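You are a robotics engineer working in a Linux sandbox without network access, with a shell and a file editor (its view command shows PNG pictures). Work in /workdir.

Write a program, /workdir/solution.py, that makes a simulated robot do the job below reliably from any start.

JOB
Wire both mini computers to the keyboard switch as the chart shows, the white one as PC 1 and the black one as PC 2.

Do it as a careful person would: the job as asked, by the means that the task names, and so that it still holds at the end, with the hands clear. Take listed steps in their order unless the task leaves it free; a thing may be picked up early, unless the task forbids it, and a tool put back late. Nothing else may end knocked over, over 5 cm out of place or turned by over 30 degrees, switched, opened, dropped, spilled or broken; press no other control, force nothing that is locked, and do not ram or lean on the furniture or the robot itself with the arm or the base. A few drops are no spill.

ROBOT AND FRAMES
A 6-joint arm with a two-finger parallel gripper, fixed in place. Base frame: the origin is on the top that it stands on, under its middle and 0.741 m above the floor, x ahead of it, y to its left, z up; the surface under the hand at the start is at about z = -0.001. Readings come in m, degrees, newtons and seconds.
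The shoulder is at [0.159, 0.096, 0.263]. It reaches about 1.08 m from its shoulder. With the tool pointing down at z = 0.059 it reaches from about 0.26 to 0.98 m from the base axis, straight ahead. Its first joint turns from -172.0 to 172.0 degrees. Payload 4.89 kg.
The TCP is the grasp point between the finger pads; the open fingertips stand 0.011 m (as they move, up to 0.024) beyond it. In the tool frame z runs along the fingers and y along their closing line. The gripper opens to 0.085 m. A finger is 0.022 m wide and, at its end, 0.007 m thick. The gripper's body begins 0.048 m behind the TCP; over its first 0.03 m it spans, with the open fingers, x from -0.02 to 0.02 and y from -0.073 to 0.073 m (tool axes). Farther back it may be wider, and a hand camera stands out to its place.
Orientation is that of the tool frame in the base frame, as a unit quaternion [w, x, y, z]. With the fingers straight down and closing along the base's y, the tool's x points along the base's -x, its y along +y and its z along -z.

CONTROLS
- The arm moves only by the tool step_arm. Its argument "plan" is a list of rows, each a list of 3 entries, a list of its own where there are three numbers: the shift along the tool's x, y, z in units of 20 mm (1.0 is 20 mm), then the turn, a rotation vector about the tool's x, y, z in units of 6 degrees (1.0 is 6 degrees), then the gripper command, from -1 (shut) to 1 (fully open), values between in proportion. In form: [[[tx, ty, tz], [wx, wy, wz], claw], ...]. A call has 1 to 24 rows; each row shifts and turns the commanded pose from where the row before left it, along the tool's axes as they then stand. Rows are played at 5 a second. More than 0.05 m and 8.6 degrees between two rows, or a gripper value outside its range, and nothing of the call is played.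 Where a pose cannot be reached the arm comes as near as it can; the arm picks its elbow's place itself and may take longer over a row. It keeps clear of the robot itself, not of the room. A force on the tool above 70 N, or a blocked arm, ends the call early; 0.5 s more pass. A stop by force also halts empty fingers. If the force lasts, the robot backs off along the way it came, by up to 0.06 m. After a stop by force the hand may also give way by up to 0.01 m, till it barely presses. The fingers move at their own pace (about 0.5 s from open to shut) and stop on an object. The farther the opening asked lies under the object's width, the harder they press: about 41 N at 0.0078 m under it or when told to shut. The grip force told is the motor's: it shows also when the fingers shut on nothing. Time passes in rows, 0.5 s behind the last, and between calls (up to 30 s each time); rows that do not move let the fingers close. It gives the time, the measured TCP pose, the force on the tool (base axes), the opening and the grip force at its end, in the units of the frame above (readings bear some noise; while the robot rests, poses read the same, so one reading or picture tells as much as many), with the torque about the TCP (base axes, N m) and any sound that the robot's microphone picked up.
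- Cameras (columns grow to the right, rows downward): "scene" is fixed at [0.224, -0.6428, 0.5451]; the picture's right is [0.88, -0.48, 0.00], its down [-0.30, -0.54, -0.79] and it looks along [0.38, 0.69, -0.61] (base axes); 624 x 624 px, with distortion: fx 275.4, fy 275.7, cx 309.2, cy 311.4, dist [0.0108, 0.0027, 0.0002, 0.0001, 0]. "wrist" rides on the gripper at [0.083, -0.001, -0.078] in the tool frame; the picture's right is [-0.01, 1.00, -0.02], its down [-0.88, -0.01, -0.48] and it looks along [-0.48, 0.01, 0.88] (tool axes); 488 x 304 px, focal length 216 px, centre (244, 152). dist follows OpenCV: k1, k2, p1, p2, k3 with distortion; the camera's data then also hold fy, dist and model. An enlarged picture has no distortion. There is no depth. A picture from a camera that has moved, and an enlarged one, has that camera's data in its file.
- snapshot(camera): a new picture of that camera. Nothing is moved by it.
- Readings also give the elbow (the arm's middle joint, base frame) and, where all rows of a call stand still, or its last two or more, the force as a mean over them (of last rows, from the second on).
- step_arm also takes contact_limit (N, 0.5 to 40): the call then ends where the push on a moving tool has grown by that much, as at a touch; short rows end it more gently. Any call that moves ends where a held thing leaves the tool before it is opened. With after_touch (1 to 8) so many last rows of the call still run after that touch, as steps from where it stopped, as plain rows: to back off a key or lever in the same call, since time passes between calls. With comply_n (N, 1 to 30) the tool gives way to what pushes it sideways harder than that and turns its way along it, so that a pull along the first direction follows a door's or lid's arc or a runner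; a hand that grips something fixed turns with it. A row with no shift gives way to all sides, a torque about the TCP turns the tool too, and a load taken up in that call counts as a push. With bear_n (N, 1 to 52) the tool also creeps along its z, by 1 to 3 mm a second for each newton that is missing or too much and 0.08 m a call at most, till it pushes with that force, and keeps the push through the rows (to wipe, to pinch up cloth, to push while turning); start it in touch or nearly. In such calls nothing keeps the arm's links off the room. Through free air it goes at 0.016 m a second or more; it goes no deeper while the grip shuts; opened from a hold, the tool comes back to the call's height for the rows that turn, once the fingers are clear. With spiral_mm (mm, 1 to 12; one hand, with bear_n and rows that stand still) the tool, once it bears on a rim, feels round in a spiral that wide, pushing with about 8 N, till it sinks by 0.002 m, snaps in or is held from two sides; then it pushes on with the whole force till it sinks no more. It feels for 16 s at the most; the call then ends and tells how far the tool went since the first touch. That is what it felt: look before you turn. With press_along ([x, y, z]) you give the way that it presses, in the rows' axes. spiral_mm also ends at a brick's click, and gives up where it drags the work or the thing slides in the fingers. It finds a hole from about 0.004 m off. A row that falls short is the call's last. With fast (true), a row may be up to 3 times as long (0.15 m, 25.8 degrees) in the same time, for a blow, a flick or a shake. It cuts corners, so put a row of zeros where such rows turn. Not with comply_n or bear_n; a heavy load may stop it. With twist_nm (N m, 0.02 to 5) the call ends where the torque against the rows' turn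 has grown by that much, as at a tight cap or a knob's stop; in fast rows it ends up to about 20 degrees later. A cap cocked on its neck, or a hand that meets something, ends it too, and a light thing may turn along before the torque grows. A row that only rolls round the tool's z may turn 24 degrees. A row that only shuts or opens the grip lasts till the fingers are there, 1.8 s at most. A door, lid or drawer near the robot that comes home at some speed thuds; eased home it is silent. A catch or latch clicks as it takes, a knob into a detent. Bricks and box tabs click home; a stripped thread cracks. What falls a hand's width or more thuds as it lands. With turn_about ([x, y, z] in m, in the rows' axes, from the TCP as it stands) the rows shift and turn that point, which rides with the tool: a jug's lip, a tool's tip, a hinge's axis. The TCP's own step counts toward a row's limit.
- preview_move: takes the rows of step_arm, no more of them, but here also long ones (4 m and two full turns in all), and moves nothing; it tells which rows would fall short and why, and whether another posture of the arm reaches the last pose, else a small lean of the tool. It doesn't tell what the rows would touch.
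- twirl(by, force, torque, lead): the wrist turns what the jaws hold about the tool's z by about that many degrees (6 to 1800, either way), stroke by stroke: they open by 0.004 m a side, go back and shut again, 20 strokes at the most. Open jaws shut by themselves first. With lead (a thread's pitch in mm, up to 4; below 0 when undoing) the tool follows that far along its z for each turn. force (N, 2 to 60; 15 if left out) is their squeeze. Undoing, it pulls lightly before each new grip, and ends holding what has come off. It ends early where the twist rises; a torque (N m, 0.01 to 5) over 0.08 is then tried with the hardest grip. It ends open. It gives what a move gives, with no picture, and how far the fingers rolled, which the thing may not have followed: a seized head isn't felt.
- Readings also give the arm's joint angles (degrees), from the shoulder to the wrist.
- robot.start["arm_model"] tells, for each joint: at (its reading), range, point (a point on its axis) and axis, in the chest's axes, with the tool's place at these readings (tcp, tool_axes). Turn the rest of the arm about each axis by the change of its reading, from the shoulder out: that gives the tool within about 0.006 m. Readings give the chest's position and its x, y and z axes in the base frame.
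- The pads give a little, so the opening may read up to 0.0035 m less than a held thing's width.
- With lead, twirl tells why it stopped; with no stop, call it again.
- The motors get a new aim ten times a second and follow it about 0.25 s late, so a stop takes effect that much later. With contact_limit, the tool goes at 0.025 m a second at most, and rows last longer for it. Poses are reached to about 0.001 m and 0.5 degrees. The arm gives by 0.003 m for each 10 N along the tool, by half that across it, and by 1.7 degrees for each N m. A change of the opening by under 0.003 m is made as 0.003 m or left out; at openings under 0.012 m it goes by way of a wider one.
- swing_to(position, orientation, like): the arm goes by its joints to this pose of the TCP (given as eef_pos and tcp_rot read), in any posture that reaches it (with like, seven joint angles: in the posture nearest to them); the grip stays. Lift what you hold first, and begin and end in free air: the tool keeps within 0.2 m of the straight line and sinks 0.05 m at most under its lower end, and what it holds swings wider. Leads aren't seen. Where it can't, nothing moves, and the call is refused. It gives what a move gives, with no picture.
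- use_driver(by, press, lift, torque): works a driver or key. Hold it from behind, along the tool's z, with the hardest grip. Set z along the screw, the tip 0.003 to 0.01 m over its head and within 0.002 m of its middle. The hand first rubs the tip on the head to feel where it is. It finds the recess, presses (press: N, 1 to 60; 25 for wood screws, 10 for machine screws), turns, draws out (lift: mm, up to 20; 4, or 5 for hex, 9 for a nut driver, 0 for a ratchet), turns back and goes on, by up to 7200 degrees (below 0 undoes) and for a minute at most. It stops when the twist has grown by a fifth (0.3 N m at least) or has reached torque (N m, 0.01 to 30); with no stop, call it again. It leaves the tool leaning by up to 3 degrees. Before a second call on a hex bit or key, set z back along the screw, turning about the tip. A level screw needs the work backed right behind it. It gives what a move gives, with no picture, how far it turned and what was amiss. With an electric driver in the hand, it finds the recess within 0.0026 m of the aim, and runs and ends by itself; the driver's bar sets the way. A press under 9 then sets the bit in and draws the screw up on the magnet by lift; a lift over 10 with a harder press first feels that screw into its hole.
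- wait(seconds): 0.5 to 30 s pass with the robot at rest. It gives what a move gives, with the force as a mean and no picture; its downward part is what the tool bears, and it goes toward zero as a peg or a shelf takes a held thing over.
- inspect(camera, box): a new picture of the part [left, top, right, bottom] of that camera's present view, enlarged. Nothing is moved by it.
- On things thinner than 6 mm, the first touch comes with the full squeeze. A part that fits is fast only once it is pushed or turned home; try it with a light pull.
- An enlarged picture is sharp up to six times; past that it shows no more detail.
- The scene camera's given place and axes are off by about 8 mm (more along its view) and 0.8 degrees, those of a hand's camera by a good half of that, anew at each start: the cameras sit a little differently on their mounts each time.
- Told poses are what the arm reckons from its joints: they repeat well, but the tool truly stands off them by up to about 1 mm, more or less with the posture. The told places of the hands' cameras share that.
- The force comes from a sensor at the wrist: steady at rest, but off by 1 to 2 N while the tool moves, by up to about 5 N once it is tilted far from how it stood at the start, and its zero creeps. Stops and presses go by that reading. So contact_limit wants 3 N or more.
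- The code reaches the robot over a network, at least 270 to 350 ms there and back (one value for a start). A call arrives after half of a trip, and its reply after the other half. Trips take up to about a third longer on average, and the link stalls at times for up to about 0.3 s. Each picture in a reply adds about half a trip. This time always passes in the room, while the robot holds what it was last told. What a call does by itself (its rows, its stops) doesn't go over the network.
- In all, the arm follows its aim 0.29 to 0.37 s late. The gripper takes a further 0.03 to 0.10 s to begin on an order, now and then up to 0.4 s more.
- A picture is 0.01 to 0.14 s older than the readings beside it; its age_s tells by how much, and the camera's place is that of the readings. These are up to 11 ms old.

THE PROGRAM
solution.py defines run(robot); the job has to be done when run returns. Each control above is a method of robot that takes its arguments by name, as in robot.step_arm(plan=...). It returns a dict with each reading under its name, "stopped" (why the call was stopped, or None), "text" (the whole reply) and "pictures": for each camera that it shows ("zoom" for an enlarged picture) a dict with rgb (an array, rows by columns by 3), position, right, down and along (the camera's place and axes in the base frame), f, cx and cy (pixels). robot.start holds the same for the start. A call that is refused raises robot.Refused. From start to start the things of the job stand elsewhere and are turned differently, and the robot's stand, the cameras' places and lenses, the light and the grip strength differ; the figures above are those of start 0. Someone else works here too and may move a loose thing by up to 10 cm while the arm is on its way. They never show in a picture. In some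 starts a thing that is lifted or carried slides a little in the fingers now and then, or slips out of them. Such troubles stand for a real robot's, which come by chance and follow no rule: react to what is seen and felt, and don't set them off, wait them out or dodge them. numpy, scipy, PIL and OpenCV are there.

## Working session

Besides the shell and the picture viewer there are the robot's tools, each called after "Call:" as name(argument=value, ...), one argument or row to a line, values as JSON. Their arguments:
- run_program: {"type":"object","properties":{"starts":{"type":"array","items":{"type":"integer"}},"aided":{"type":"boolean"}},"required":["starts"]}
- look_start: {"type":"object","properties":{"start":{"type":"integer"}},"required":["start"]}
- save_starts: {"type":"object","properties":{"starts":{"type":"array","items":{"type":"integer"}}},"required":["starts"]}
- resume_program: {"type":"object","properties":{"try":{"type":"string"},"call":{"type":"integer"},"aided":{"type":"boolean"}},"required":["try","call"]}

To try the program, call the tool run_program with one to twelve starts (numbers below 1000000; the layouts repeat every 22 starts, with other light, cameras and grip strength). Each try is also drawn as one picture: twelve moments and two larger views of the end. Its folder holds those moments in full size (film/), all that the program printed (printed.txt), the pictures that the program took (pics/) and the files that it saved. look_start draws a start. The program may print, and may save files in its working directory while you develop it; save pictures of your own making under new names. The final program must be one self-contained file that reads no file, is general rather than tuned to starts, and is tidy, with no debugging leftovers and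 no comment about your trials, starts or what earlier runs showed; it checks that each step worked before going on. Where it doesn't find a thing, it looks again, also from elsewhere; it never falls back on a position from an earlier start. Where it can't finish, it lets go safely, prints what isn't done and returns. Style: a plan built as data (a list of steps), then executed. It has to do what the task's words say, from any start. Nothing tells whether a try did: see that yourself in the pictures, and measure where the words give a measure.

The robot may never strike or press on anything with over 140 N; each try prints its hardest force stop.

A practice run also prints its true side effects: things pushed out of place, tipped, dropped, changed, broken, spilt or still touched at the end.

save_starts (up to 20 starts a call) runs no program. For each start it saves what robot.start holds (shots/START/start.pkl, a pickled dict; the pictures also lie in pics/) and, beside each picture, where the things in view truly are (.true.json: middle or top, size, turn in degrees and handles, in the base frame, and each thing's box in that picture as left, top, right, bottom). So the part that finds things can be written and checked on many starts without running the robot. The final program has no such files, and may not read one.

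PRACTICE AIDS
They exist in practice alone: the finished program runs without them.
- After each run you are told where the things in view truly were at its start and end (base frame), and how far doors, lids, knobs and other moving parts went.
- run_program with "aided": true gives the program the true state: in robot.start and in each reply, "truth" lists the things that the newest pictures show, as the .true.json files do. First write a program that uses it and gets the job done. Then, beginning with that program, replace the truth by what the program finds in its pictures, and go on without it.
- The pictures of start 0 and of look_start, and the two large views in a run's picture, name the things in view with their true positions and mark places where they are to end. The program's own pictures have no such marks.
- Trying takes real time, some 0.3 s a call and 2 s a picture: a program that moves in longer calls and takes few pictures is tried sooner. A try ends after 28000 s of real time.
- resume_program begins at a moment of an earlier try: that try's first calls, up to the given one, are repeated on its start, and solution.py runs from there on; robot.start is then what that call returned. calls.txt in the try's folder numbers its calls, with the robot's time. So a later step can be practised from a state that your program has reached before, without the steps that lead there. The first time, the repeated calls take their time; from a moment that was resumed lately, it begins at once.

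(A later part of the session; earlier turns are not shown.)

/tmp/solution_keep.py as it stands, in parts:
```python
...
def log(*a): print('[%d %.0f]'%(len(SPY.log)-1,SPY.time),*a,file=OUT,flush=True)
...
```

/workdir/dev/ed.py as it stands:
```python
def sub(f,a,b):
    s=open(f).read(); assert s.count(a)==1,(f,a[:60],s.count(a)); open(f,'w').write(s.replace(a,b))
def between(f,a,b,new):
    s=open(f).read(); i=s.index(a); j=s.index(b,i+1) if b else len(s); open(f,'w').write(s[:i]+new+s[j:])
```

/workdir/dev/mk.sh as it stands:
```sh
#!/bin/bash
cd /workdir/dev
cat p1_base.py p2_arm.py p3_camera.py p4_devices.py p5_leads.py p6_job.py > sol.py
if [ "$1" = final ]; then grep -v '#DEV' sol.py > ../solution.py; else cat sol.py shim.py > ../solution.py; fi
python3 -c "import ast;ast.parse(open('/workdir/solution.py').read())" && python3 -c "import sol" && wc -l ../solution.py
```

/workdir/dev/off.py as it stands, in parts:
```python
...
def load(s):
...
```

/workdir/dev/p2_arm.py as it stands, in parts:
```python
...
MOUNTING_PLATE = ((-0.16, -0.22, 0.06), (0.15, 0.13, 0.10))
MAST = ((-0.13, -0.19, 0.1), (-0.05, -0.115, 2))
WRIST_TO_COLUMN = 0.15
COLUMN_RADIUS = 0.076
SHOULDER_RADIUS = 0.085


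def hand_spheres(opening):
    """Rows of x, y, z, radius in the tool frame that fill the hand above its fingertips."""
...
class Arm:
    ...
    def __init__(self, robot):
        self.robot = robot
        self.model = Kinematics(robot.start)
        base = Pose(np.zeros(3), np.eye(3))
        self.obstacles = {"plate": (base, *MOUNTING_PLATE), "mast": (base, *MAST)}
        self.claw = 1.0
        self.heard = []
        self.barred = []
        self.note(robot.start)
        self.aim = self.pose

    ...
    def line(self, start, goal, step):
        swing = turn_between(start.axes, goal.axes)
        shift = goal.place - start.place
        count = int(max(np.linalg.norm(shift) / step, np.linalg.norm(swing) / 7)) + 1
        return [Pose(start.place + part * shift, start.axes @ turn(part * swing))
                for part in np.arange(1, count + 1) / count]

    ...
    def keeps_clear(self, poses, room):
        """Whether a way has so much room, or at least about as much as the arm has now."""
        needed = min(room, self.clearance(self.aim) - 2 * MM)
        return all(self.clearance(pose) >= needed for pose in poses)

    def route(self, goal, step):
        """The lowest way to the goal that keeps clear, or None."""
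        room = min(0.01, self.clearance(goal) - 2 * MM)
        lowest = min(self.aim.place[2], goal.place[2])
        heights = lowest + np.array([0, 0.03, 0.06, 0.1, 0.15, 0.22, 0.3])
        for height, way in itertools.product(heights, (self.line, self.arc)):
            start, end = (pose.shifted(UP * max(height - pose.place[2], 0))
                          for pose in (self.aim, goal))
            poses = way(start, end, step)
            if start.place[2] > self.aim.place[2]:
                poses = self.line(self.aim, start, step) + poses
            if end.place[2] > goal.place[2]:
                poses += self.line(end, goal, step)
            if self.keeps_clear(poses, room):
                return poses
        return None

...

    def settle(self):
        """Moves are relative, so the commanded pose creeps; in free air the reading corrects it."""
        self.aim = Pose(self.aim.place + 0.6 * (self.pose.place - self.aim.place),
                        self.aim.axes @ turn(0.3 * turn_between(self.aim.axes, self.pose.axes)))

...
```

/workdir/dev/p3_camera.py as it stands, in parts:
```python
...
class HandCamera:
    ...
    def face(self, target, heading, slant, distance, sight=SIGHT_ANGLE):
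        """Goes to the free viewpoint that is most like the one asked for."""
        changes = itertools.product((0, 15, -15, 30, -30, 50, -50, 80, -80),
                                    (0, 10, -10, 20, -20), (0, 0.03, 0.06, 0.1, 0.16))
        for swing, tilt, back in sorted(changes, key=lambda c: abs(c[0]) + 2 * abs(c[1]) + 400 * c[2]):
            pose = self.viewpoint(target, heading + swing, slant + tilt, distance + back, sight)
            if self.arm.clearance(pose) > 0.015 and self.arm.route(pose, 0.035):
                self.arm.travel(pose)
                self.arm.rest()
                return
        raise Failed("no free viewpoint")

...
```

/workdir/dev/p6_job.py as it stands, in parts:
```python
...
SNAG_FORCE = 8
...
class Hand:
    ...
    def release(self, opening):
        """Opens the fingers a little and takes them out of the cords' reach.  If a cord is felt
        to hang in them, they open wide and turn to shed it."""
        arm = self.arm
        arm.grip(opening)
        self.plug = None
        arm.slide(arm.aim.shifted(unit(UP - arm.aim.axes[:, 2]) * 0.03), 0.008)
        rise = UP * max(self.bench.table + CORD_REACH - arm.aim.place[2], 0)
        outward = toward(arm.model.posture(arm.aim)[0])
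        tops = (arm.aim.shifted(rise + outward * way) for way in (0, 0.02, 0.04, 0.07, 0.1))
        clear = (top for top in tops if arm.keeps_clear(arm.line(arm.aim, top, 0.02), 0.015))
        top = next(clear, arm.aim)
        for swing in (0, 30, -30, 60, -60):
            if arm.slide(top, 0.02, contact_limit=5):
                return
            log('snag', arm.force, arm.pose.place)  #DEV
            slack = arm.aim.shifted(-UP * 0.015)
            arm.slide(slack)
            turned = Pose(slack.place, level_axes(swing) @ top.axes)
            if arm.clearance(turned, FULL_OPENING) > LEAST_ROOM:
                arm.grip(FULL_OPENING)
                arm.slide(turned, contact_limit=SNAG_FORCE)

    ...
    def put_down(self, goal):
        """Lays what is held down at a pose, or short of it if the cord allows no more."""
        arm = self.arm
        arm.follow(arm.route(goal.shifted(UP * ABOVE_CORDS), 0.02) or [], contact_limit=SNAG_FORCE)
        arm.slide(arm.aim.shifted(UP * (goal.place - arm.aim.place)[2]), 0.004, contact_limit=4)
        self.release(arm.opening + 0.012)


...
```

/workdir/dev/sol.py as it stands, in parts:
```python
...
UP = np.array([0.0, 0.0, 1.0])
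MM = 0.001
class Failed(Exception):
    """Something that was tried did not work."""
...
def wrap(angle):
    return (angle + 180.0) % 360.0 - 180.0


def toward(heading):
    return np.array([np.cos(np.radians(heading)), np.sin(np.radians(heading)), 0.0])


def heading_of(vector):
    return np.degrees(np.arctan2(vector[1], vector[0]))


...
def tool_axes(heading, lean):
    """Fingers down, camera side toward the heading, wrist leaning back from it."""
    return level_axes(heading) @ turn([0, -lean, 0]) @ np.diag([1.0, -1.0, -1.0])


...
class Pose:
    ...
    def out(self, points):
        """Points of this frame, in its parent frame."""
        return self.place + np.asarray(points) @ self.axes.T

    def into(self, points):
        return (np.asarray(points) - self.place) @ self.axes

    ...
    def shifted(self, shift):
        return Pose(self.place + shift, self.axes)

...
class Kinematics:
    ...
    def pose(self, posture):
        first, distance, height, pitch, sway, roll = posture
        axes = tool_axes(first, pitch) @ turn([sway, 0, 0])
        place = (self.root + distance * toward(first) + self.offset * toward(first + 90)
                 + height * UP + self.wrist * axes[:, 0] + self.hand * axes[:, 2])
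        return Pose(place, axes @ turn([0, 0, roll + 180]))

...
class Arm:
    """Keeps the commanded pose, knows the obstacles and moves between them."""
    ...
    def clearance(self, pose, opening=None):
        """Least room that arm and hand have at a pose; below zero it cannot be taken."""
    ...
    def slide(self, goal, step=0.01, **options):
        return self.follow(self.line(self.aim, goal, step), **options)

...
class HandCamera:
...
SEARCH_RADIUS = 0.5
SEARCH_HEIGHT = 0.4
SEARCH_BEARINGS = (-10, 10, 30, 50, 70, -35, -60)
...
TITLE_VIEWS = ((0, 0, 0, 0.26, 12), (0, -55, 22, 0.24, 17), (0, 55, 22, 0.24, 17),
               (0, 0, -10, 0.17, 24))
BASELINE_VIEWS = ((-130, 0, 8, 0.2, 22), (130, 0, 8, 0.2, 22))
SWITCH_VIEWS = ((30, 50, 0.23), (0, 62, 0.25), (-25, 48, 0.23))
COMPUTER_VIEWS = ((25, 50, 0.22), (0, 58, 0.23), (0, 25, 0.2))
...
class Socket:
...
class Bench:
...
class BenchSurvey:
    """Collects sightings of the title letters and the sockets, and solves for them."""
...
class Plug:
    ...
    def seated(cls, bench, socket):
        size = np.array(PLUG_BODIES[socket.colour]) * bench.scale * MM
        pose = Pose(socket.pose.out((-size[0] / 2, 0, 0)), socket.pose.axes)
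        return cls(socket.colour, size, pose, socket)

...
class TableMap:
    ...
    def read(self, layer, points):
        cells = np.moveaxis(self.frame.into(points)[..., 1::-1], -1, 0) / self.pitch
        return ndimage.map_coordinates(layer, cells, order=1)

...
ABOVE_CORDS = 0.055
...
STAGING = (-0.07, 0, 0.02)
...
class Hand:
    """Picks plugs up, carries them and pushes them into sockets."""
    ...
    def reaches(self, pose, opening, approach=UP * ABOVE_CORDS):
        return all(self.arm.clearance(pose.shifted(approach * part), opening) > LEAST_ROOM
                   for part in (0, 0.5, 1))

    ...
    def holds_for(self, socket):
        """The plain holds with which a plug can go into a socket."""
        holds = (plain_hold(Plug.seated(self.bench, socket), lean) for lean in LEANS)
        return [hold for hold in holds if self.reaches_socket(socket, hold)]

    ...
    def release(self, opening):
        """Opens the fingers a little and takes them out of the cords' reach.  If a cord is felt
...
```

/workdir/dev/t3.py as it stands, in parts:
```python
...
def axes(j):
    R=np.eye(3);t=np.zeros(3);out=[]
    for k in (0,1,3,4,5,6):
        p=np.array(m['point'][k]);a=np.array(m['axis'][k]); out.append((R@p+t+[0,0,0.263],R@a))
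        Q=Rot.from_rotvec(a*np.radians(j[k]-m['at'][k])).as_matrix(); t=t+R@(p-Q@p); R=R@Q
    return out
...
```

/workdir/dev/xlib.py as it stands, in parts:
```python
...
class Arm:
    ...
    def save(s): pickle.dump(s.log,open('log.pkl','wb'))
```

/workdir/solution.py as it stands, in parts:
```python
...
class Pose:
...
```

```bash
cd /workdir/dev && mkdir -p bak43 && cp p?_*.py bak43/ && cp ../solution.py bak43/solution.py && python3 - <<'E'
from ed import *
f='p2_arm.py'
sub(f,'''WRIST_TO_COLUMN = 0.15
''','''SCENE_CAMERA = ((-0.025, -0.025, -0.02), (0.025, 0.025, 0.02))
WRIST_TO_COLUMN = 0.15
''')
sub(f,'''        base = Pose(np.zeros(3), np.eye(3))
        self.obstacles = {"plate": (base, *MOUNTING_PLATE), "mast": (base, *MAST)}
''','''        scene_camera = Pose(np.array(robot.start["pictures"]["scene"]["position"]))
        self.obstacles = {"plate": (Pose(), *MOUNTING_PLATE), "mast": (Pose(), *MAST),
                          "scene camera": (scene_camera, *SCENE_CAMERA)}
''')
E
./mk.sh
```

```text
1967 ../solution.py
```

Call:
run_program(
  starts=[3,47,29,95,78,82,86,109],
)

```text
start 3: the program ran to its end; ended at 811 s after 417 calls; force stops 0; side effects: none; picture: runs/044_start3/film.png
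truly, at the start (base frame, m): red video lead middle [0.277, 0.302, -0.005]; red video plug middle [0.184, 0.2, -0.002], turned 126.0 degrees; red video plug middle [0.15, 0.342, -0.002], turned 88.0 degrees; blue usb lead middle [0.298, 0.452, -0.005]; blue usb plug middle [0.18, 0.396, -0.003], turned 94.0 degrees; blue usb plug middle [0.185, 0.501, -0.003], turned 97.0 degrees; red video lead middle [0.219, 0.686, -0.005]; red video plug middle [0.16, 0.592, -0.002], turned 133.0 degrees; red video plug middle [0.11, 0.617, -0.002], turned 130.0 degrees; blue usb lead middle [0.159, 0.872, -0.005]; blue usb plug middle [0.13, 0.738, -0.003], turned 161.0 degrees; blue usb plug middle [0.067, 0.807, -0.003], turned 163.0 degrees; wiring chart middle [-0.155, 0.468, 0.129], turned 93.0 degrees
truly, at the end (base frame, m): red video lead middle [0.196, 0.336, 0.01]; red video plug middle [0.089, 0.234, 0.03], turned 92.0 degrees; red video plug middle [0.084, 0.418, 0.029], turned 91.0 degrees; blue usb lead middle [0.193, 0.36, 0.01]; blue usb plug middle [0.085, 0.279, 0.029], turned 91.0 degrees; blue usb plug middle [0.083, 0.461, 0.029], turned 89.0 degrees; red video lead middle [0.19, 0.613, 0.01]; red video plug middle [0.081, 0.521, 0.029], turned 92.0 degrees; red video plug middle [0.076, 0.703, 0.029], turned 91.0 degrees; blue usb lead middle [0.188, 0.653, 0.012]; blue usb plug middle [0.079, 0.564, 0.029], turned 92.0 degrees; blue usb plug middle [0.074, 0.748, 0.029], turned 91.0 degrees; wiring chart middle [-0.155, 0.468, 0.129], turned 93.0 degrees
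Done: all eight plugs are home.
real 768 cpu 44

start 47: the program ran to its end; ended at 819 s after 421 calls; force stops 0; side effects: none; picture: runs/044_start47/film.png
truly, at the start (base frame, m): red video lead middle [0.277, 0.303, -0.005]; red video plug middle [0.185, 0.201, -0.002], turned 127.0 degrees; red video plug middle [0.15, 0.342, -0.002], turned 88.0 degrees; blue usb lead middle [0.298, 0.453, -0.005]; blue usb plug middle [0.18, 0.396, -0.003], turned 94.0 degrees; blue usb plug middle [0.185, 0.501, -0.003], turned 98.0 degrees; red video lead middle [0.219, 0.687, -0.005]; red video plug middle [0.16, 0.592, -0.002], turned 134.0 degrees; red video plug middle [0.11, 0.617, -0.002], turned 132.0 degrees; blue usb lead middle [0.159, 0.872, -0.005]; blue usb plug middle [0.13, 0.738, -0.003], turned 161.0 degrees; blue usb plug middle [0.067, 0.807, -0.003], turned 164.0 degrees
truly, at the end (base frame, m): blue usb lead middle [0.194, 0.368, 0.012]; blue usb plug middle [0.082, 0.461, 0.029], turned 92.0 degrees; red video lead middle [0.19, 0.613, 0.01]; red video plug middle [0.081, 0.521, 0.029], turned 91.0 degrees; red video plug middle [0.076, 0.703, 0.029], turned 91.0 degrees; blue usb lead middle [0.188, 0.653, 0.012]; blue usb plug middle [0.079, 0.564, 0.029], turned 91.0 degrees; blue usb plug middle [0.074, 0.749, 0.029], turned 91.0 degrees; wiring chart middle [-0.155, 0.468, 0.129], turned 93.0 degrees
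Done: all eight plugs are home.
real 771 cpu 42

start 29: the program ran to its end; ended at 770 s after 416 calls; force stops 0; side effects: none; picture: runs/044_start29/film.png
truly, at the start (base frame, m): red video lead middle [0.319, 0.325, -0.002]; red video plug middle [0.267, 0.219, 0.002], turned 163.0 degrees; red video plug middle [0.187, 0.298, 0.002], turned 109.0 degrees; blue usb lead middle [0.22, 0.392, -0.002]; blue usb plug middle [0.082, 0.37, 0.001], turned 90.0 degrees; blue usb plug middle [0.13, 0.476, 0.001], turned 67.0 degrees; red video lead middle [0.225, 0.638, -0.002]; red video plug middle [0.157, 0.575, 0.002], turned 94.0 degrees; red video plug middle [0.087, 0.6, 0.002], turned 119.0 degrees; blue usb lead middle [0.283, 0.791, -0.002]; blue usb plug middle [0.188, 0.701, 0.001], turned 110.0 degrees; blue usb plug middle [0.166, 0.78, 0.001], turned 115.0 degrees; wiring chart middle [-0.144, 0.562, 0.123], turned 90.0 degrees
truly, at the end (base frame, m): blue usb lead middle [0.211, 0.368, 0.015]; blue usb plug middle [0.096, 0.451, 0.034], turned 92.0 degrees; red video lead middle [0.203, 0.608, 0.014]; red video plug middle [0.095, 0.514, 0.034], turned 94.0 degrees; red video plug middle [0.088, 0.694, 0.035], turned 92.0 degrees; blue usb lead middle [0.199, 0.658, 0.015]; blue usb plug middle [0.092, 0.558, 0.035], turned 92.0 degrees; blue usb plug middle [0.085, 0.74, 0.034], turned 92.0 degrees; wiring chart middle [-0.144, 0.562, 0.123], turned 90.0 degrees
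Done: all eight plugs are home.
real 700 cpu 42

start 95: the program ran to its end; ended at 742 s after 418 calls; force stops 0; side effects: none; picture: runs/044_start95/film.png
truly, at the start (base frame, m): red video lead middle [0.32, 0.326, -0.002]; red video plug middle [0.268, 0.221, 0.002], turned 166.0 degrees; red video plug middle [0.19, 0.296, 0.002], turned 111.0 degrees; blue usb lead middle [0.219, 0.391, -0.002]; blue usb plug middle [0.082, 0.369, 0.001], turned 88.0 degrees; blue usb plug middle [0.13, 0.476, 0.001], turned 65.0 degrees; red video lead middle [0.227, 0.638, -0.002]; red video plug middle [0.16, 0.578, 0.002], turned 91.0 degrees; red video plug middle [0.087, 0.6, 0.002], turned 119.0 degrees; blue usb lead middle [0.283, 0.791, -0.002]; blue usb plug middle [0.188, 0.702, 0.001], turned 110.0 degrees; blue usb plug middle [0.166, 0.78, 0.001], turned 115.0 degrees; wiring chart middle [-0.144, 0.562, 0.123], turned 90.0 degrees
truly, at the end (base frame, m): red video lead middle [0.212, 0.311, 0.015]; red video plug middle [0.105, 0.224, 0.035], turned 93.0 degrees; blue usb lead middle [0.21, 0.368, 0.015]; blue usb plug middle [0.102, 0.27, 0.035], turned 92.0 degrees; blue usb plug middle [0.096, 0.451, 0.034], turned 92.0 degrees; red video lead middle [0.203, 0.606, 0.015]; red video plug middle [0.095, 0.513, 0.035], turned 92.0 degrees; red video plug middle [0.088, 0.694, 0.035], turned 92.0 degrees; blue usb lead middle [0.199, 0.657, 0.015]; blue usb plug middle [0.092, 0.557, 0.035], turned 92.0 degrees; blue usb plug middle [0.085, 0.74, 0.034], turned 92.0 degrees; wiring chart middle [-0.144, 0.562, 0.123], turned 90.0 degrees
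Done: all eight plugs are home.
real 689 cpu 50

start 78: the program ran to its end; ended at 857 s after 458 calls; force stops 0; side effects: none; picture: runs/044_start78/film.png
truly, at the start (base frame, m): red video lead middle [0.361, 0.227, 0.0]; red video plug middle [0.21, 0.204, 0.003], turned 93.0 degrees; red video plug middle [0.294, 0.315, 0.003], turned 85.0 degrees; blue usb lead middle [0.32, 0.404, 0.0]; blue usb plug middle [0.22, 0.35, 0.002], turned 91.0 degrees; blue usb plug middle [0.189, 0.41, 0.002], turned 105.0 degrees; red video lead middle [0.391, 0.508, 0.001]; red video plug middle [0.311, 0.405, 0.004], turned 130.0 degrees; red video plug middle [0.256, 0.517, 0.003], turned 112.0 degrees; blue usb lead middle [0.369, 0.766, 0.0]; blue usb plug middle [0.283, 0.702, 0.002], turned 104.0 degrees; blue usb plug middle [0.253, 0.712, 0.002], turned 127.0 degrees
truly, at the end (base frame, m): red video lead middle [0.284, 0.291, 0.017]; red video lead middle [0.3, 0.586, 0.017]; red video plug middle [0.184, 0.504, 0.037], turned 87.0 degrees; red video plug middle [0.192, 0.684, 0.037], turned 87.0 degrees; blue usb lead middle [0.3, 0.636, 0.016]; blue usb plug middle [0.184, 0.55, 0.037], turned 87.0 degrees; blue usb plug middle [0.194, 0.731, 0.037], turned 86.0 degrees
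Done: all eight plugs are home.
real 819 cpu 57

start 82: the program ran to its end; ended at 740 s after 392 calls; force stops 0; side effects: none; picture: runs/044_start82/film.png
truly, at the start (base frame, m): red video lead middle [0.271, 0.153, -0.003]; red video plug middle [0.152, 0.218, 0.001], turned 68.0 degrees; red video plug middle [0.217, 0.239, 0.001], turned 52.0 degrees; blue usb lead middle [0.256, 0.31, -0.003]; blue usb plug middle [0.115, 0.326, 0.0], turned 65.0 degrees; blue usb plug middle [0.175, 0.342, 0.0], turned 93.0 degrees; red video lead middle [0.253, 0.633, -0.003]; red video plug middle [0.22, 0.547, 0.001], turned 106.0 degrees; red video plug middle [0.106, 0.593, 0.001], turned 95.0 degrees; blue usb lead middle [0.285, 0.648, 0.0]; blue usb plug middle [0.151, 0.671, 0.0], turned 78.0 degrees; blue usb plug middle [0.214, 0.718, 0.0], turned 34.0 degrees; wiring chart middle [-0.123, 0.575, 0.13], turned 95.0 degrees
truly, at the end (base frame, m): red video lead middle [0.234, 0.324, 0.013]; red video plug middle [0.129, 0.229, 0.033], turned 94.0 degrees; red video plug middle [0.118, 0.413, 0.033], turned 93.0 degrees; blue usb lead middle [0.229, 0.382, 0.013]; blue usb plug middle [0.125, 0.275, 0.033], turned 94.0 degrees; blue usb plug middle [0.114, 0.456, 0.033], turned 94.0 degrees; red video lead middle [0.216, 0.615, 0.012]; red video plug middle [0.111, 0.517, 0.033], turned 94.0 degrees; red video plug middle [0.1, 0.699, 0.032], turned 93.0 degrees; blue usb lead middle [0.211, 0.668, 0.014]; blue usb plug middle [0.108, 0.56, 0.033], turned 94.0 degrees; blue usb plug middle [0.096, 0.743, 0.033], turned 93.0 degrees; wiring chart middle [-0.123, 0.575, 0.13], turned 95.0 degrees
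Done: all eight plugs are home.
real 691 cpu 40

start 86: the program ran to its end; ended at 914 s after 464 calls; force stops 0; side effects: none; picture: runs/044_start86/film.png
truly, at the start (base frame, m): red video lead middle [0.329, 0.245, -0.007]; red video plug middle [0.219, 0.254, -0.004], turned 82.0 degrees; red video plug middle [0.211, 0.279, -0.004], turned 82.0 degrees; blue usb lead middle [0.285, 0.438, -0.007]; blue usb plug middle [0.259, 0.322, -0.005], turned 137.0 degrees; blue usb plug middle [0.142, 0.395, -0.005], turned 115.0 degrees; red video lead middle [0.297, 0.611, -0.006]; red video plug middle [0.169, 0.544, -0.004], turned 109.0 degrees; red video plug middle [0.193, 0.651, -0.004], turned 100.0 degrees; blue usb lead middle [0.212, 0.66, -0.007]; blue usb plug middle [0.101, 0.661, -0.005], turned 66.0 degrees; blue usb plug middle [0.094, 0.706, -0.005], turned 77.0 degrees
truly, at the end (base frame, m): red video lead middle [0.22, 0.331, 0.009]; red video plug middle [0.115, 0.232, 0.028], turned 94.0 degrees; red video plug middle [0.102, 0.415, 0.028], turned 94.0 degrees; blue usb lead middle [0.216, 0.378, 0.009]; blue usb plug middle [0.111, 0.278, 0.028], turned 94.0 degrees; blue usb plug middle [0.098, 0.459, 0.028], turned 94.0 degrees; red video lead middle [0.199, 0.617, 0.009]; red video plug middle [0.094, 0.52, 0.028], turned 94.0 degrees; red video plug middle [0.08, 0.701, 0.028], turned 94.0 degrees; blue usb lead middle [0.194, 0.663, 0.009]; blue usb plug middle [0.09, 0.563, 0.028], turned 95.0 degrees; blue usb plug middle [0.076, 0.746, 0.028], turned 94.0 degrees; wiring chart middle [-0.144, 0.571, 0.119], turned 96.0 degrees
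Done: all eight plugs are home.
real 835 cpu 53

start 109: the program ran to its end; ended at 1043 s after 546 calls; force stops 0; side effects: none; picture: runs/044_start109/film.png
truly, at the start (base frame, m): red video lead middle [0.207, -0.328, -0.003]; red video plug middle [0.191, -0.242, 0.0], turned -47.0 degrees; red video plug middle [0.255, -0.195, 0.0], turned -16.0 degrees; blue usb lead middle [0.439, -0.278, 0.002]; blue usb plug middle [0.331, -0.188, -0.001], turned 42.0 degrees; blue usb plug middle [0.441, -0.18, 0.002], turned 8.0 degrees; red video lead middle [0.509, -0.277, -0.002]; red video plug middle [0.472, -0.16, 0.001], turned 1.0 degrees; red video plug middle [0.544, -0.159, 0.0], turned 0.0 degrees; blue usb lead middle [0.592, -0.291, -0.001]; blue usb plug middle [0.647, -0.194, -0.001], turned -58.0 degrees; blue usb plug middle [0.71, -0.231, -0.001], turned -50.0 degrees
truly, at the end (base frame, m): red video lead middle [0.278, -0.181, 0.011]; red video plug middle [0.181, -0.071, 0.032], turned 0.0 degrees; red video plug middle [0.365, -0.07, 0.032], turned 0.0 degrees; blue usb lead middle [0.347, -0.164, 0.014]; blue usb plug middle [0.226, -0.069, 0.032], turned 1.0 degrees; blue usb plug middle [0.408, -0.069, 0.032], turned 1.0 degrees; red video lead middle [0.526, -0.165, 0.013]; red video plug middle [0.468, -0.069, 0.032], turned 0.0 degrees; red video plug middle [0.651, -0.067, 0.032], turned 0.0 degrees; blue usb lead middle [0.604, -0.178, 0.014]; blue usb plug middle [0.512, -0.068, 0.032], turned 0.0 degrees; blue usb plug middle [0.696, -0.066, 0.032], turned 0.0 degrees; wiring chart middle [0.389, 0.154, 0.119], turned -7.0 degrees
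Done: all eight plugs are home.
real 1084 cpu 58
```

```bash
cd /workdir/dev; timeout 500 python3 camroom.py 044; for s in 3 78 95; do echo == $s; grep -E "survey|bench|END|heard|stopped" ../runs/044_start$s/out.txt | cut -c1-120 | head -14; done; cat > ov.py <<'E'
import sys,glob,re,pickle,numpy as np
from PIL import Image,ImageDraw
rows=[]
for d in sys.argv[1:]:
    L=pickle.load(open(f'../runs/{d}/log.pkl','rb'))
    i=int(re.findall(r'\[(\d+) \d+\] survey',open(f'../runs/{d}/out.txt').read())[0])
    ims=[Image.fromarray(np.uint8(L[k][2]['pictures']['zoom']['rgb'])).resize((340,212)) for k in (i-1,i)]
    r=Image.fromarray(np.hstack(ims)); ImageDraw.Draw(r).text((2,2),d,fill=(255,255,0)); rows.append(np.array(r))
Image.fromarray(np.vstack([np.hstack(rows[i:i+2]) for i in range(0,len(rows),2)])).save('/tmp/ov.png')
E
python3 ov.py 044_start3 044_start47 044_start95 044_start78 044_start82 044_start86
```

```text
044_start109 [ 0.22 -0.5   0.54] min 0.044 n<.04: 0 spheres [] tool z [] low min 0.122 start 0.177
044_start29 [0.4  0.65 0.54] min 0.042 n<.04: 0 spheres [] tool z [] low min 0.121 start 0.142
044_start3 [0.39 0.5  0.54] min 0.043 n<.04: 0 spheres [] tool z [] low min 0.095 start 0.327
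044_start47 [0.39 0.65 0.54] min 0.041 n<.04: 0 spheres [] tool z [] low min 0.139 start 0.129
044_start78 [0.4 0.5 0.7] min 0.049 n<.04: 0 spheres [] tool z [] low min 0.221 start 0.204
044_start82 [0.4 0.5 0.7] min 0.070 n<.04: 0 spheres [] tool z [] low min 0.228 start 0.245
044_start86 [0.22 0.5  0.69] min 0.072 n<.04: 0 spheres [] tool z [] low min 0.170 start 0.233
044_start95 [0.39 0.5  0.7 ] min 0.074 n<.04: 0 spheres [] tool z [] low min 0.220 start 0.277
== 3
[60 90] bench [ 0.0679  0.4902 -0.0075] 91.39 0.9324 [ 1.37  1.06 -1.93  0.1   0.1   0.04]
[65 99] survey 1.33(3/59) 1.30(3/77) 1.30(2/52) 1.10(3/56)
[65 99] survey 1.35(2/56) 1.32(2/76) 1.29(3/70) 1.07E(3/52)
[103 179] survey 1.33(3/58) 1.31(3/52) 1.30(3/79) 1.23(3/57)
[103 179] survey S(2/59) 1.30(2/76) 1.29(2/102) 1.29(2/59)
[141 256] survey S(3/75) 1.33(3/42) 1.32(3/44) 1.29(3/40)
[141 256] survey S(2/57) 1.33(2/102) 1.30(3/74) 1.28(3/57)
[179 330] survey S(4/72) 1.33(3/44) 1.31(3/42) 1.29(3/39)
[179 330] survey S(2/64) S(2/102) 1.29(3/73) 1.28(3/59)
[218 410] survey S(4/57) S(3/42) 1.34(3/23) 1.31(3/24)
[218 410] survey S(2/64) S(2/102) 1.31(3/73) 1.28(3/59)
[256 487] survey S(4/61) S(3/41) S(4/25) 1.34(2/24)
[256 487] survey S(1/64) S(2/102) 1.31(3/73) 1.28(3/58)
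[294 570] survey S(4/60) S(4/43) S(4/25) 1.35(3/24)
== 78
[62 95] bench [ 0.1657  0.4738 -0.0025] 86.99 0.9923 [-0.26 -2.06  4.14 -0.16  0.08  0.39]
[67 104] survey 1.37(2/20) 1.33(3/49) 1.30(2/44) 1.19(2/24)
[67 104] survey 1.32(4/74) 1.32(4/57) 1.22(2/61) 1.17(2/60)
[107 182] survey S(3/24) 1.37(2/20) 1.30(3/43) 1.25(2/55)
[107 182] survey 1.31(4/58) 1.30(3/74) 1.24(2/61) 1.17(2/61)
[145 258] survey S(3/21) 1.37(2/15) 1.35(2/43) 1.27(3/52)
[145 258] survey S(4/59) 1.31(3/92) 1.23(2/62) 1.19(3/60)
[169 311] survey S(3/31) 1.37(3/43) 1.36(3/32) 1.27(3/62)
[169 311] survey S(3/65) 1.34(2/94) 1.25(2/64) 1.19(2/63)
[206 382] survey S(3/31) 1.37(3/43) 1.36(3/32) 1.28(3/61)
[206 382] survey S(3/59) S(3/92) 1.23(2/58) 1.16(2/58)
[243 452] survey S(3/28) S(3/56) 1.37(3/31) 1.36(3/28)
[243 452] survey S(3/59) S(3/91) 1.23(2/59) 1.17(2/58)
[281 522] survey S(4/27) S(4/55) 1.35(2/31) 1.33(3/29)
== 95
[60 78] bench [ 0.0809  0.4813 -0.0044] 92.07 0.9667 [ 2.05 -3.93  2.23 -0.22  0.37  0.18]
[65 87] survey 1.35(2/56) 1.30(2/65) 1.29(3/54) 1.27(3/65)
[65 87] survey 1.33(2/65) 1.33(2/73) 1.28(2/50) 1.11(3/52)
[103 158] survey 1.35(2/56) 1.32(3/65) 1.31(3/55) 1.26(3/67)
[103 158] survey S(2/72) 1.33(3/68) 1.29(2/53) 1.12(2/57)
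[140 229] survey S(2/65) 1.32(3/46) 1.29(3/47) 1.26(3/60)
[140 229] survey S(2/72) 1.34(2/68) 1.29(2/53) 1.12(2/56)
[179 305] survey S(3/67) S(3/44) 1.32(2/48) 1.28(3/62)
[179 305] survey S(2/72) 1.34(3/68) 1.28(2/54) 1.14(2/56)
[217 377] survey S(3/66) S(3/44) 1.31(3/48) 1.30(3/62)
[217 377] survey S(3/66) S(3/47) 1.32(2/63) 1.12(2/50)
[255 451] survey S(2/66) S(2/43) 1.32(3/49) 1.27(2/62)
[255 451] survey S(2/40) S(1/24) S(1/62) 1.10(2/24)
[293 524] survey S(2/82) S(3/44) S(2/48) 1.27(2/62)
```

View /tmp/ov.png

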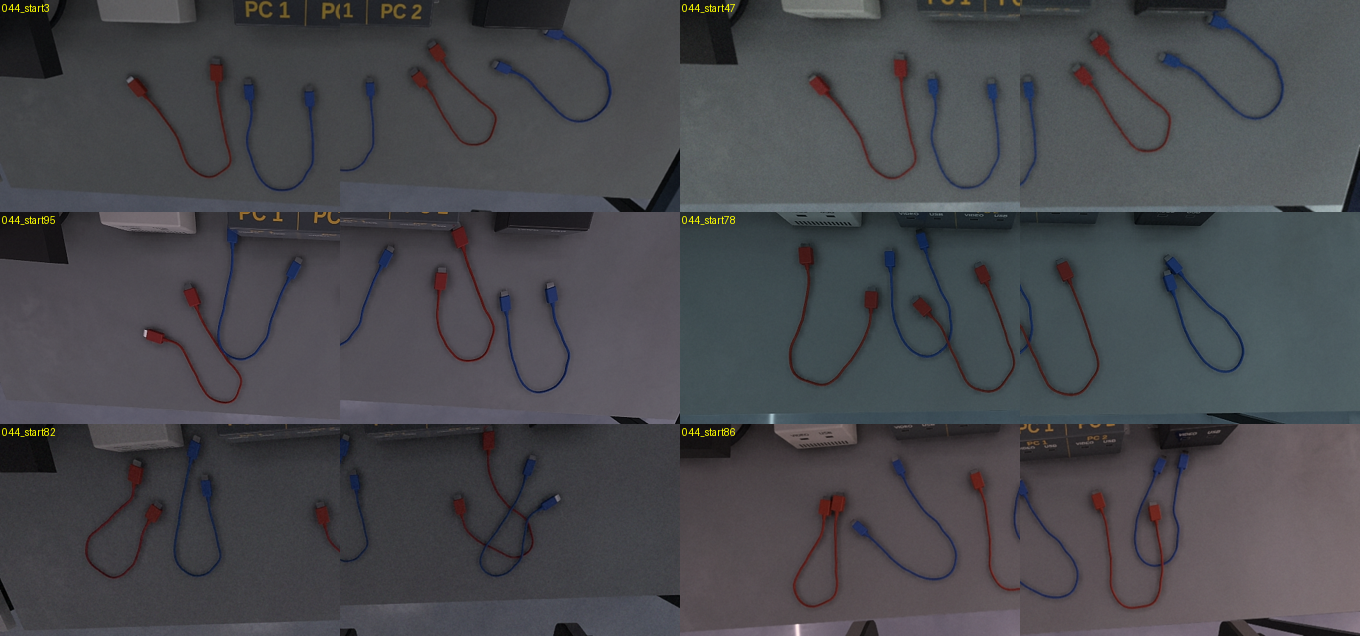

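```bash
cd /workdir/dev; cat > camroute.py <<'E'
import glob,pickle,sys,numpy as np,copy,multiprocessing as mp
import sol
from sol import *
sol.log=lambda *a:None
def job(a):
    d,cam=a
    L=pickle.load(open(d+'/log.pkl','rb')); st=L[0][2]
    st['pictures']['scene']['position']=list(cam)
    class R: start=st
    arm=Arm(R)
    def follow(poses,**k):
        if poses: arm.aim=arm.pose=poses[-1]
        return True
    arm.follow=follow; arm.rest=lambda:None
    c=HandCamera(R,arm)
    p,ax,sc,mid,socks,_=pickle.load(open(d+'/bench.pkl','rb'))
    b=Bench(Pose(p,ax),sc,mid,[Socket(x,y,Pose(u,v)) for x,y,u,v in socks])
    fails=[]; n=[0]
    def t(name,f,*a,**k):
        n[0]+=1
        try: f(*a,**k)
        except Failed as e: fails.append(name)
    c0=arm.clearance(arm.aim)
    first=heading_of(arm.aim.place); arm.slide(arm.aim.shifted(UP*max(SEARCH_HEIGHT-arm.aim.place[2],0)))
    for ch in SEARCH_BEARINGS[:3]:
        t('search%d'%ch,arm.travel,Pose(SEARCH_RADIUS*toward(first+ch)+SEARCH_HEIGHT*UP,tool_axes(first+ch+100,25)))
    c.picture=lambda *a:None
    S=BenchSurvey(arm,c,b)
    for v in TITLE_VIEWS+BASELINE_VIEWS: t('title',S.look_at_title,*v)
    for v in SWITCH_VIEWS: t('sw',S.look_at_ports,(1,2),*v)
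    for pr in (0,3):
        for v in COMPUTER_VIEWS: t('pc',S.look_at_ports,(pr,),*v)
    grips=[]
    for (n1,k1,o1),(n2,k2,o2) in zip(L,L[1:]):
        if n2=='step_arm' and 'opening' in o1 and k2['plan'][0][2]==-1 and n1=='step_arm' and k1['plan'][0][2]>-1 and o2['eef_pos'][2]<b.table+.033:
            w,x,y,z=o2['tcp_rot']; grips.append(Pose(np.array(o2['eef_pos']),Rotation.from_quat([x,y,z,w]).as_matrix()))
    H=Hand(arm,c,b); right,inward,_=b.frame.axes.T
    for g in grips:
        t('over',c.face,b.frame.out((0.02,-.16,0)),b.inward,0,.55); arm.opening=.085
        pl=np.append(g.place[:2],b.table+.005); h=g.heading
        aside=toward(h+90)*.13; aside*=np.sign(aside@(right*np.sign(.2-b.frame.into(pl)[0])-8*inward))
        hh=b.inward+np.clip(wrap(h-b.inward),-60,60)
        for s in (aside,0): t('close',c.face,pl+s,hh,0,.2,sight=24)
        arm.opening=.03
        if not H.reaches(g.shifted(UP*.001),.02): fails.append('reach')
        t('grip',arm.travel,g.shifted(UP*ABOVE_CORDS)); arm.aim=arm.pose=g.shifted(UP*ABOVE_CORDS); arm.opening=.018
        so=min((s for s in b.sockets if H.holds_for(s)),key=lambda s:np.linalg.norm(s.pose.place-pl))
        home=Plug.seated(b,so).pose; hold=H.holds_for(so)[0]
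        t('carry',arm.travel,home@hold.shifted(STAGING),.02); arm.aim=arm.pose=home@hold
        H.release(.03)
        t('gap',c.face,home.place,b.inward,8,.24)
    for so in b.sockets: t('gap',c.face,Plug.seated(b,so).pose.place,b.inward,8,.24)
    return d[8:],cam,round(c0,3),n[0],fails
if __name__=='__main__':
    ds=['../runs/041_start%d'%s for s in (75,78,79,80,81,82,83,84,86)]+['../runs/034_start%d'%s for s in (69,73,74)]
    cams=[(.395,.5,.54),(.395,.65,.54),(.22,.5,.695),(.395,.5,.7)]
    with mp.Pool(min(6,mp.cpu_count())) as P:
        for r in P.imap(job,[(d,c) for d in ds for c in cams]): print(*r,flush=True)
E
nproc; OMP_NUM_THREADS=1 timeout 570 python3 camroute.py
```

```text
2
041_start75 (0.395, 0.5, 0.54) 0.119 80 []
041_start75 (0.395, 0.65, 0.54) 0.119 80 []
041_start75 (0.22, 0.5, 0.695) 0.04 80 ['search-10']
041_start75 (0.395, 0.5, 0.7) 0.119 80 []
041_start78 (0.395, 0.5, 0.54) 0.138 92 ['over', 'over']
041_start78 (0.395, 0.65, 0.54) 0.177 92 []
041_start78 (0.22, 0.5, 0.695) 0.177 92 []
041_start78 (0.395, 0.5, 0.7) 0.17 92 []
041_start79 (0.395, 0.5, 0.54) 0.126 86 ['over', 'close', 'over', 'over']
041_start79 (0.395, 0.65, 0.54) 0.126 86 []
041_start79 (0.22, 0.5, 0.695) 0.126 86 []
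041_start79 (0.395, 0.5, 0.7) 0.126 86 []
041_start80 (0.395, 0.5, 0.54) 0.084 74 []
041_start80 (0.395, 0.65, 0.54) 0.084 74 []
041_start80 (0.22, 0.5, 0.695) 0.084 74 []
041_start80 (0.395, 0.5, 0.7) 0.084 74 []
041_start81 (0.395, 0.5, 0.54) -0.001 80 ['over', 'over']
041_start81 (0.395, 0.65, 0.54) 0.135 80 []
041_start81 (0.22, 0.5, 0.695) 0.117 80 []
041_start81 (0.395, 0.5, 0.7) 0.042 80 []
041_start82 (0.395, 0.5, 0.54) 0.1 74 ['over']
041_start82 (0.395, 0.65, 0.54) 0.1 74 []
041_start82 (0.22, 0.5, 0.695) 0.051 74 []
041_start82 (0.395, 0.5, 0.7) 0.1 74 []
041_start83 (0.395, 0.5, 0.54) 0.021 80 ['over', 'over']
041_start83 (0.395, 0.65, 0.54) 0.124 80 []
041_start83 (0.22, 0.5, 0.695) 0.097 80 []
041_start83 (0.395, 0.5, 0.7) 0.042 80 []
041_start84 (0.395, 0.5, 0.54) 0.084 98 ['over']
041_start84 (0.395, 0.65, 0.54) 0.084 98 []
041_start84 (0.22, 0.5, 0.695) 0.084 98 []
041_start84 (0.395, 0.5, 0.7) 0.084 98 []
041_start86 (0.395, 0.5, 0.54) 0.032 86 []
041_start86 (0.395, 0.65, 0.54) 0.032 86 []
041_start86 (0.22, 0.5, 0.695) 0.032 86 []
041_start86 (0.395, 0.5, 0.7) 0.032 86 []
034_start69 (0.395, 0.5, 0.54) 0.047 74 []
034_start69 (0.395, 0.65, 0.54) 0.047 74 []
034_start69 (0.22, 0.5, 0.695) 0.047 74 ['search-10', 'search10']
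034_start69 (0.395, 0.5, 0.7) 0.047 74 []
034_start73 (0.395, 0.5, 0.54) 0.067 80 []
034_start73 (0.395, 0.65, 0.54) 0.067 80 []
034_start73 (0.22, 0.5, 0.695) 0.067 80 []
034_start73 (0.395, 0.5, 0.7) 0.067 80 []
034_start74 (0.395, 0.5, 0.54) 0.138 80 []
034_start74 (0.395, 0.65, 0.54) 0.138 80 []
034_start74 (0.22, 0.5, 0.695) 0.122 80 ['search-10']
034_start74 (0.395, 0.5, 0.7) 0.138 80 []
```

```bash
cd /workdir/dev; grep -n "route(" p?_*.py; python3 - <<'E'
from ed import *
f='p2_arm.py'
between(f,'    def route(self','    def settle(self','''    def route(self, origin, goal, step=TRAVEL_STEP):
        """The lowest way between two poses that keeps clear, or None."""
        room = min(0.01, self.clearance(goal) - 2 * MM)
        lowest = min(origin.place[2], goal.place[2])
        heights = lowest + np.array([0, 0.03, 0.06, 0.1, 0.15, 0.22, 0.3])
        for height, way in itertools.product(heights, (self.line, self.arc)):
            start, end = (pose.shifted(UP * max(height - pose.place[2], 0)) for pose in (origin, goal))
            poses = way(start, end, step)
            if start.place[2] > origin.place[2]:
                poses = self.line(origin, start, step) + poses
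            if end.place[2] > goal.place[2]:
                poses += self.line(end, goal, step)
            if self.keeps_clear(poses, room):
                return poses
        return None

    def stops_to(self, goal):
        """The poses to travel to in turn: the goal, if need be by way of one off to the side."""
        if self.route(self.aim, goal):
            return [goal]
        for way, heading, pose in itertools.product((0.1, 0.2), range(0, 360, 45), (goal, self.aim)):
            stop = pose.shifted(way * toward(heading))
            if self.clearance(stop) > FREE_ROOM and self.route(self.aim, stop) and self.route(stop, goal):
                return [stop, goal]
        return []

    def travel(self, goal, step=TRAVEL_STEP, **options):
        poses = self.route(self.aim, goal, step)
        if poses is None:
            raise Failed("no clear way for the arm")
        if not self.follow(poses, **options) or np.linalg.norm(self.pose.place - goal.place) > 0.01:
            raise Failed("the arm did not get through")
        self.settle()

''')
sub(f,'SHOULDER_RADIUS = 0.085\n','SHOULDER_RADIUS = 0.085\nFREE_ROOM = 0.015\nTRAVEL_STEP = 0.035\n')
sub('p3_camera.py','''            if self.arm.clearance(pose) > 0.015 and self.arm.route(pose, 0.035):
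                self.arm.travel(pose)
''','''            if self.arm.clearance(pose) > FREE_ROOM and (stops := self.arm.stops_to(pose)):
                for stop in stops:
                    self.arm.travel(stop)
''')
sub('p6_job.py','''        arm.follow(arm.route(goal.shifted(UP * ABOVE_CORDS), 0.02) or [], contact_limit=SNAG_FORCE)''',
'''        way = arm.route(arm.aim, goal.shifted(UP * ABOVE_CORDS), 0.02)
        arm.follow(way or [], contact_limit=SNAG_FORCE)''')
sub('p6_job.py','arm.line(arm.aim, top, 0.02), 0.015))','arm.line(arm.aim, top, 0.02), FREE_ROOM))')
sub('camroute.py',"    c=HandCamera(R,arm)\n","""    c=HandCamera(R,arm); det=[0]; _s=arm.stops_to
    def st2(g):
        r=_s(g); det[0]+=len(r)==2; return r
    arm.stops_to=st2
""")
sub('camroute.py',"n[0],fails","n[0],'detours',det[0],fails")
sub('camroute.py',"cams=[(.395,.5,.54),(.395,.65,.54),(.22,.5,.695),(.395,.5,.7)]","cams=[(.395,.5,.54),(.22,.5,.54),(.22,.65,.54),(.4,-.65,.7)]")
E
diff <(sed -n '/def route/,/def settle/p' bak43/p2_arm.py) <(sed -n '/def route/,/def settle/p' p2_arm.py) | grep -c DEV; ./mk.sh; OMP_NUM_THREADS=1 timeout 560 python3 camroute.py
```

```text
p2_arm.py:192:    def route(self, goal, step):
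p2_arm.py:210:        poses = self.route(goal, step)
p3_camera.py:85:            if self.arm.clearance(pose) > 0.015 and self.arm.route(pose, 0.035):
p6_job.py:281:        arm.follow(arm.route(goal.shifted(UP * ABOVE_CORDS), 0.02) or [], contact_limit=SNAG_FORCE)
0
1980 ../solution.py
041_start75 (0.395, 0.5, 0.54) 0.119 80 detours 13 []
041_start75 (0.22, 0.5, 0.54) 0.002 80 detours 3 []
041_start75 (0.22, 0.65, 0.54) 0.109 80 detours 6 []
041_start75 (0.4, -0.65, 0.7) 0.119 80 detours 0 []
041_start78 (0.395, 0.5, 0.54) 0.138 92 detours 9 []
041_start78 (0.22, 0.5, 0.54) 0.177 92 detours 0 []
041_start78 (0.22, 0.65, 0.54) 0.177 92 detours 0 []
041_start78 (0.4, -0.65, 0.7) 0.177 92 detours 0 []
041_start79 (0.395, 0.5, 0.54) 0.126 86 detours 10 []
041_start79 (0.22, 0.5, 0.54) 0.126 86 detours 0 []
041_start79 (0.22, 0.65, 0.54) 0.126 86 detours 0 []
041_start79 (0.4, -0.65, 0.7) 0.126 86 detours 0 []
041_start80 (0.395, 0.5, 0.54) 0.084 74 detours 9 []
041_start80 (0.22, 0.5, 0.54) 0.084 74 detours 4 []
041_start80 (0.22, 0.65, 0.54) 0.084 74 detours 2 []
041_start80 (0.4, -0.65, 0.7) 0.084 74 detours 0 []
041_start81 (0.395, 0.5, 0.54) -0.001 80 detours 7 []
041_start81 (0.22, 0.5, 0.54) 0.099 80 detours 0 []
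041_start81 (0.22, 0.65, 0.54) 0.188 80 detours 0 []
041_start81 (0.4, -0.65, 0.7) 0.188 80 detours 0 []
041_start82 (0.395, 0.5, 0.54) 0.1 74 detours 6 []
041_start82 (0.22, 0.5, 0.54) 0.049 74 detours 1 []
041_start82 (0.22, 0.65, 0.54) 0.1 74 detours 3 []
041_start82 (0.4, -0.65, 0.7) 0.1 74 detours 0 []
041_start83 (0.395, 0.5, 0.54) 0.021 80 detours 9 []
041_start83 (0.22, 0.5, 0.54) 0.085 80 detours 0 []
041_start83 (0.22, 0.65, 0.54) 0.124 80 detours 0 []
041_start83 (0.4, -0.65, 0.7) 0.124 80 detours 0 []
041_start84 (0.395, 0.5, 0.54) 0.084 98 detours 12 []
041_start84 (0.22, 0.5, 0.54) 0.084 98 detours 4 []
041_start84 (0.22, 0.65, 0.54) 0.084 98 detours 3 []
041_start84 (0.4, -0.65, 0.7) 0.084 98 detours 0 []
041_start86 (0.395, 0.5, 0.54) 0.032 86 detours 18 []
041_start86 (0.22, 0.5, 0.54) 0.032 86 detours 5 []
041_start86 (0.22, 0.65, 0.54) 0.032 86 detours 5 []
041_start86 (0.4, -0.65, 0.7) 0.032 86 detours 0 []
034_start69 (0.395, 0.5, 0.54) 0.047 74 detours 9 []
034_start69 (0.22, 0.5, 0.54) 0.011 74 detours 3 []
034_start69 (0.22, 0.65, 0.54) 0.047 74 detours 4 []
034_start69 (0.4, -0.65, 0.7) 0.047 74 detours 0 []
034_start73 (0.395, 0.5, 0.54) 0.067 80 detours 5 []
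034_start73 (0.22, 0.5, 0.54) 0.067 80 detours 3 []
034_start73 (0.22, 0.65, 0.54) 0.067 80 detours 1 []
034_start73 (0.4, -0.65, 0.7) 0.067 80 detours 0 []
034_start74 (0.395, 0.5, 0.54) 0.138 80 detours 3 []
034_start74 (0.22, 0.5, 0.54) 0.016 80 detours 0 []
034_start74 (0.22, 0.65, 0.54) 0.093 80 detours 0 []
034_start74 (0.4, -0.65, 0.7) 0.138 80 detours 0 []
```

```bash
cd /workdir/dev; python3 - <<'E'
from ed import *
sub('p2_arm.py','''            if self.clearance(stop) > FREE_ROOM and self.route(self.aim, stop) and self.route(stop, goal):
''','''            if (self.clearance(stop) > FREE_ROOM
                    and self.route(self.aim, stop) and self.route(stop, goal)):
''')
E
./mk.sh final; awk 'length>104' ../solution.py; grep -n -E "log\(|dev_|SPY" ../solution.py; md5sum ../solution.py
```

```text
1903 ../solution.py
9b68fd22e67be84164bd4a872ccaea97  ../solution.py
```

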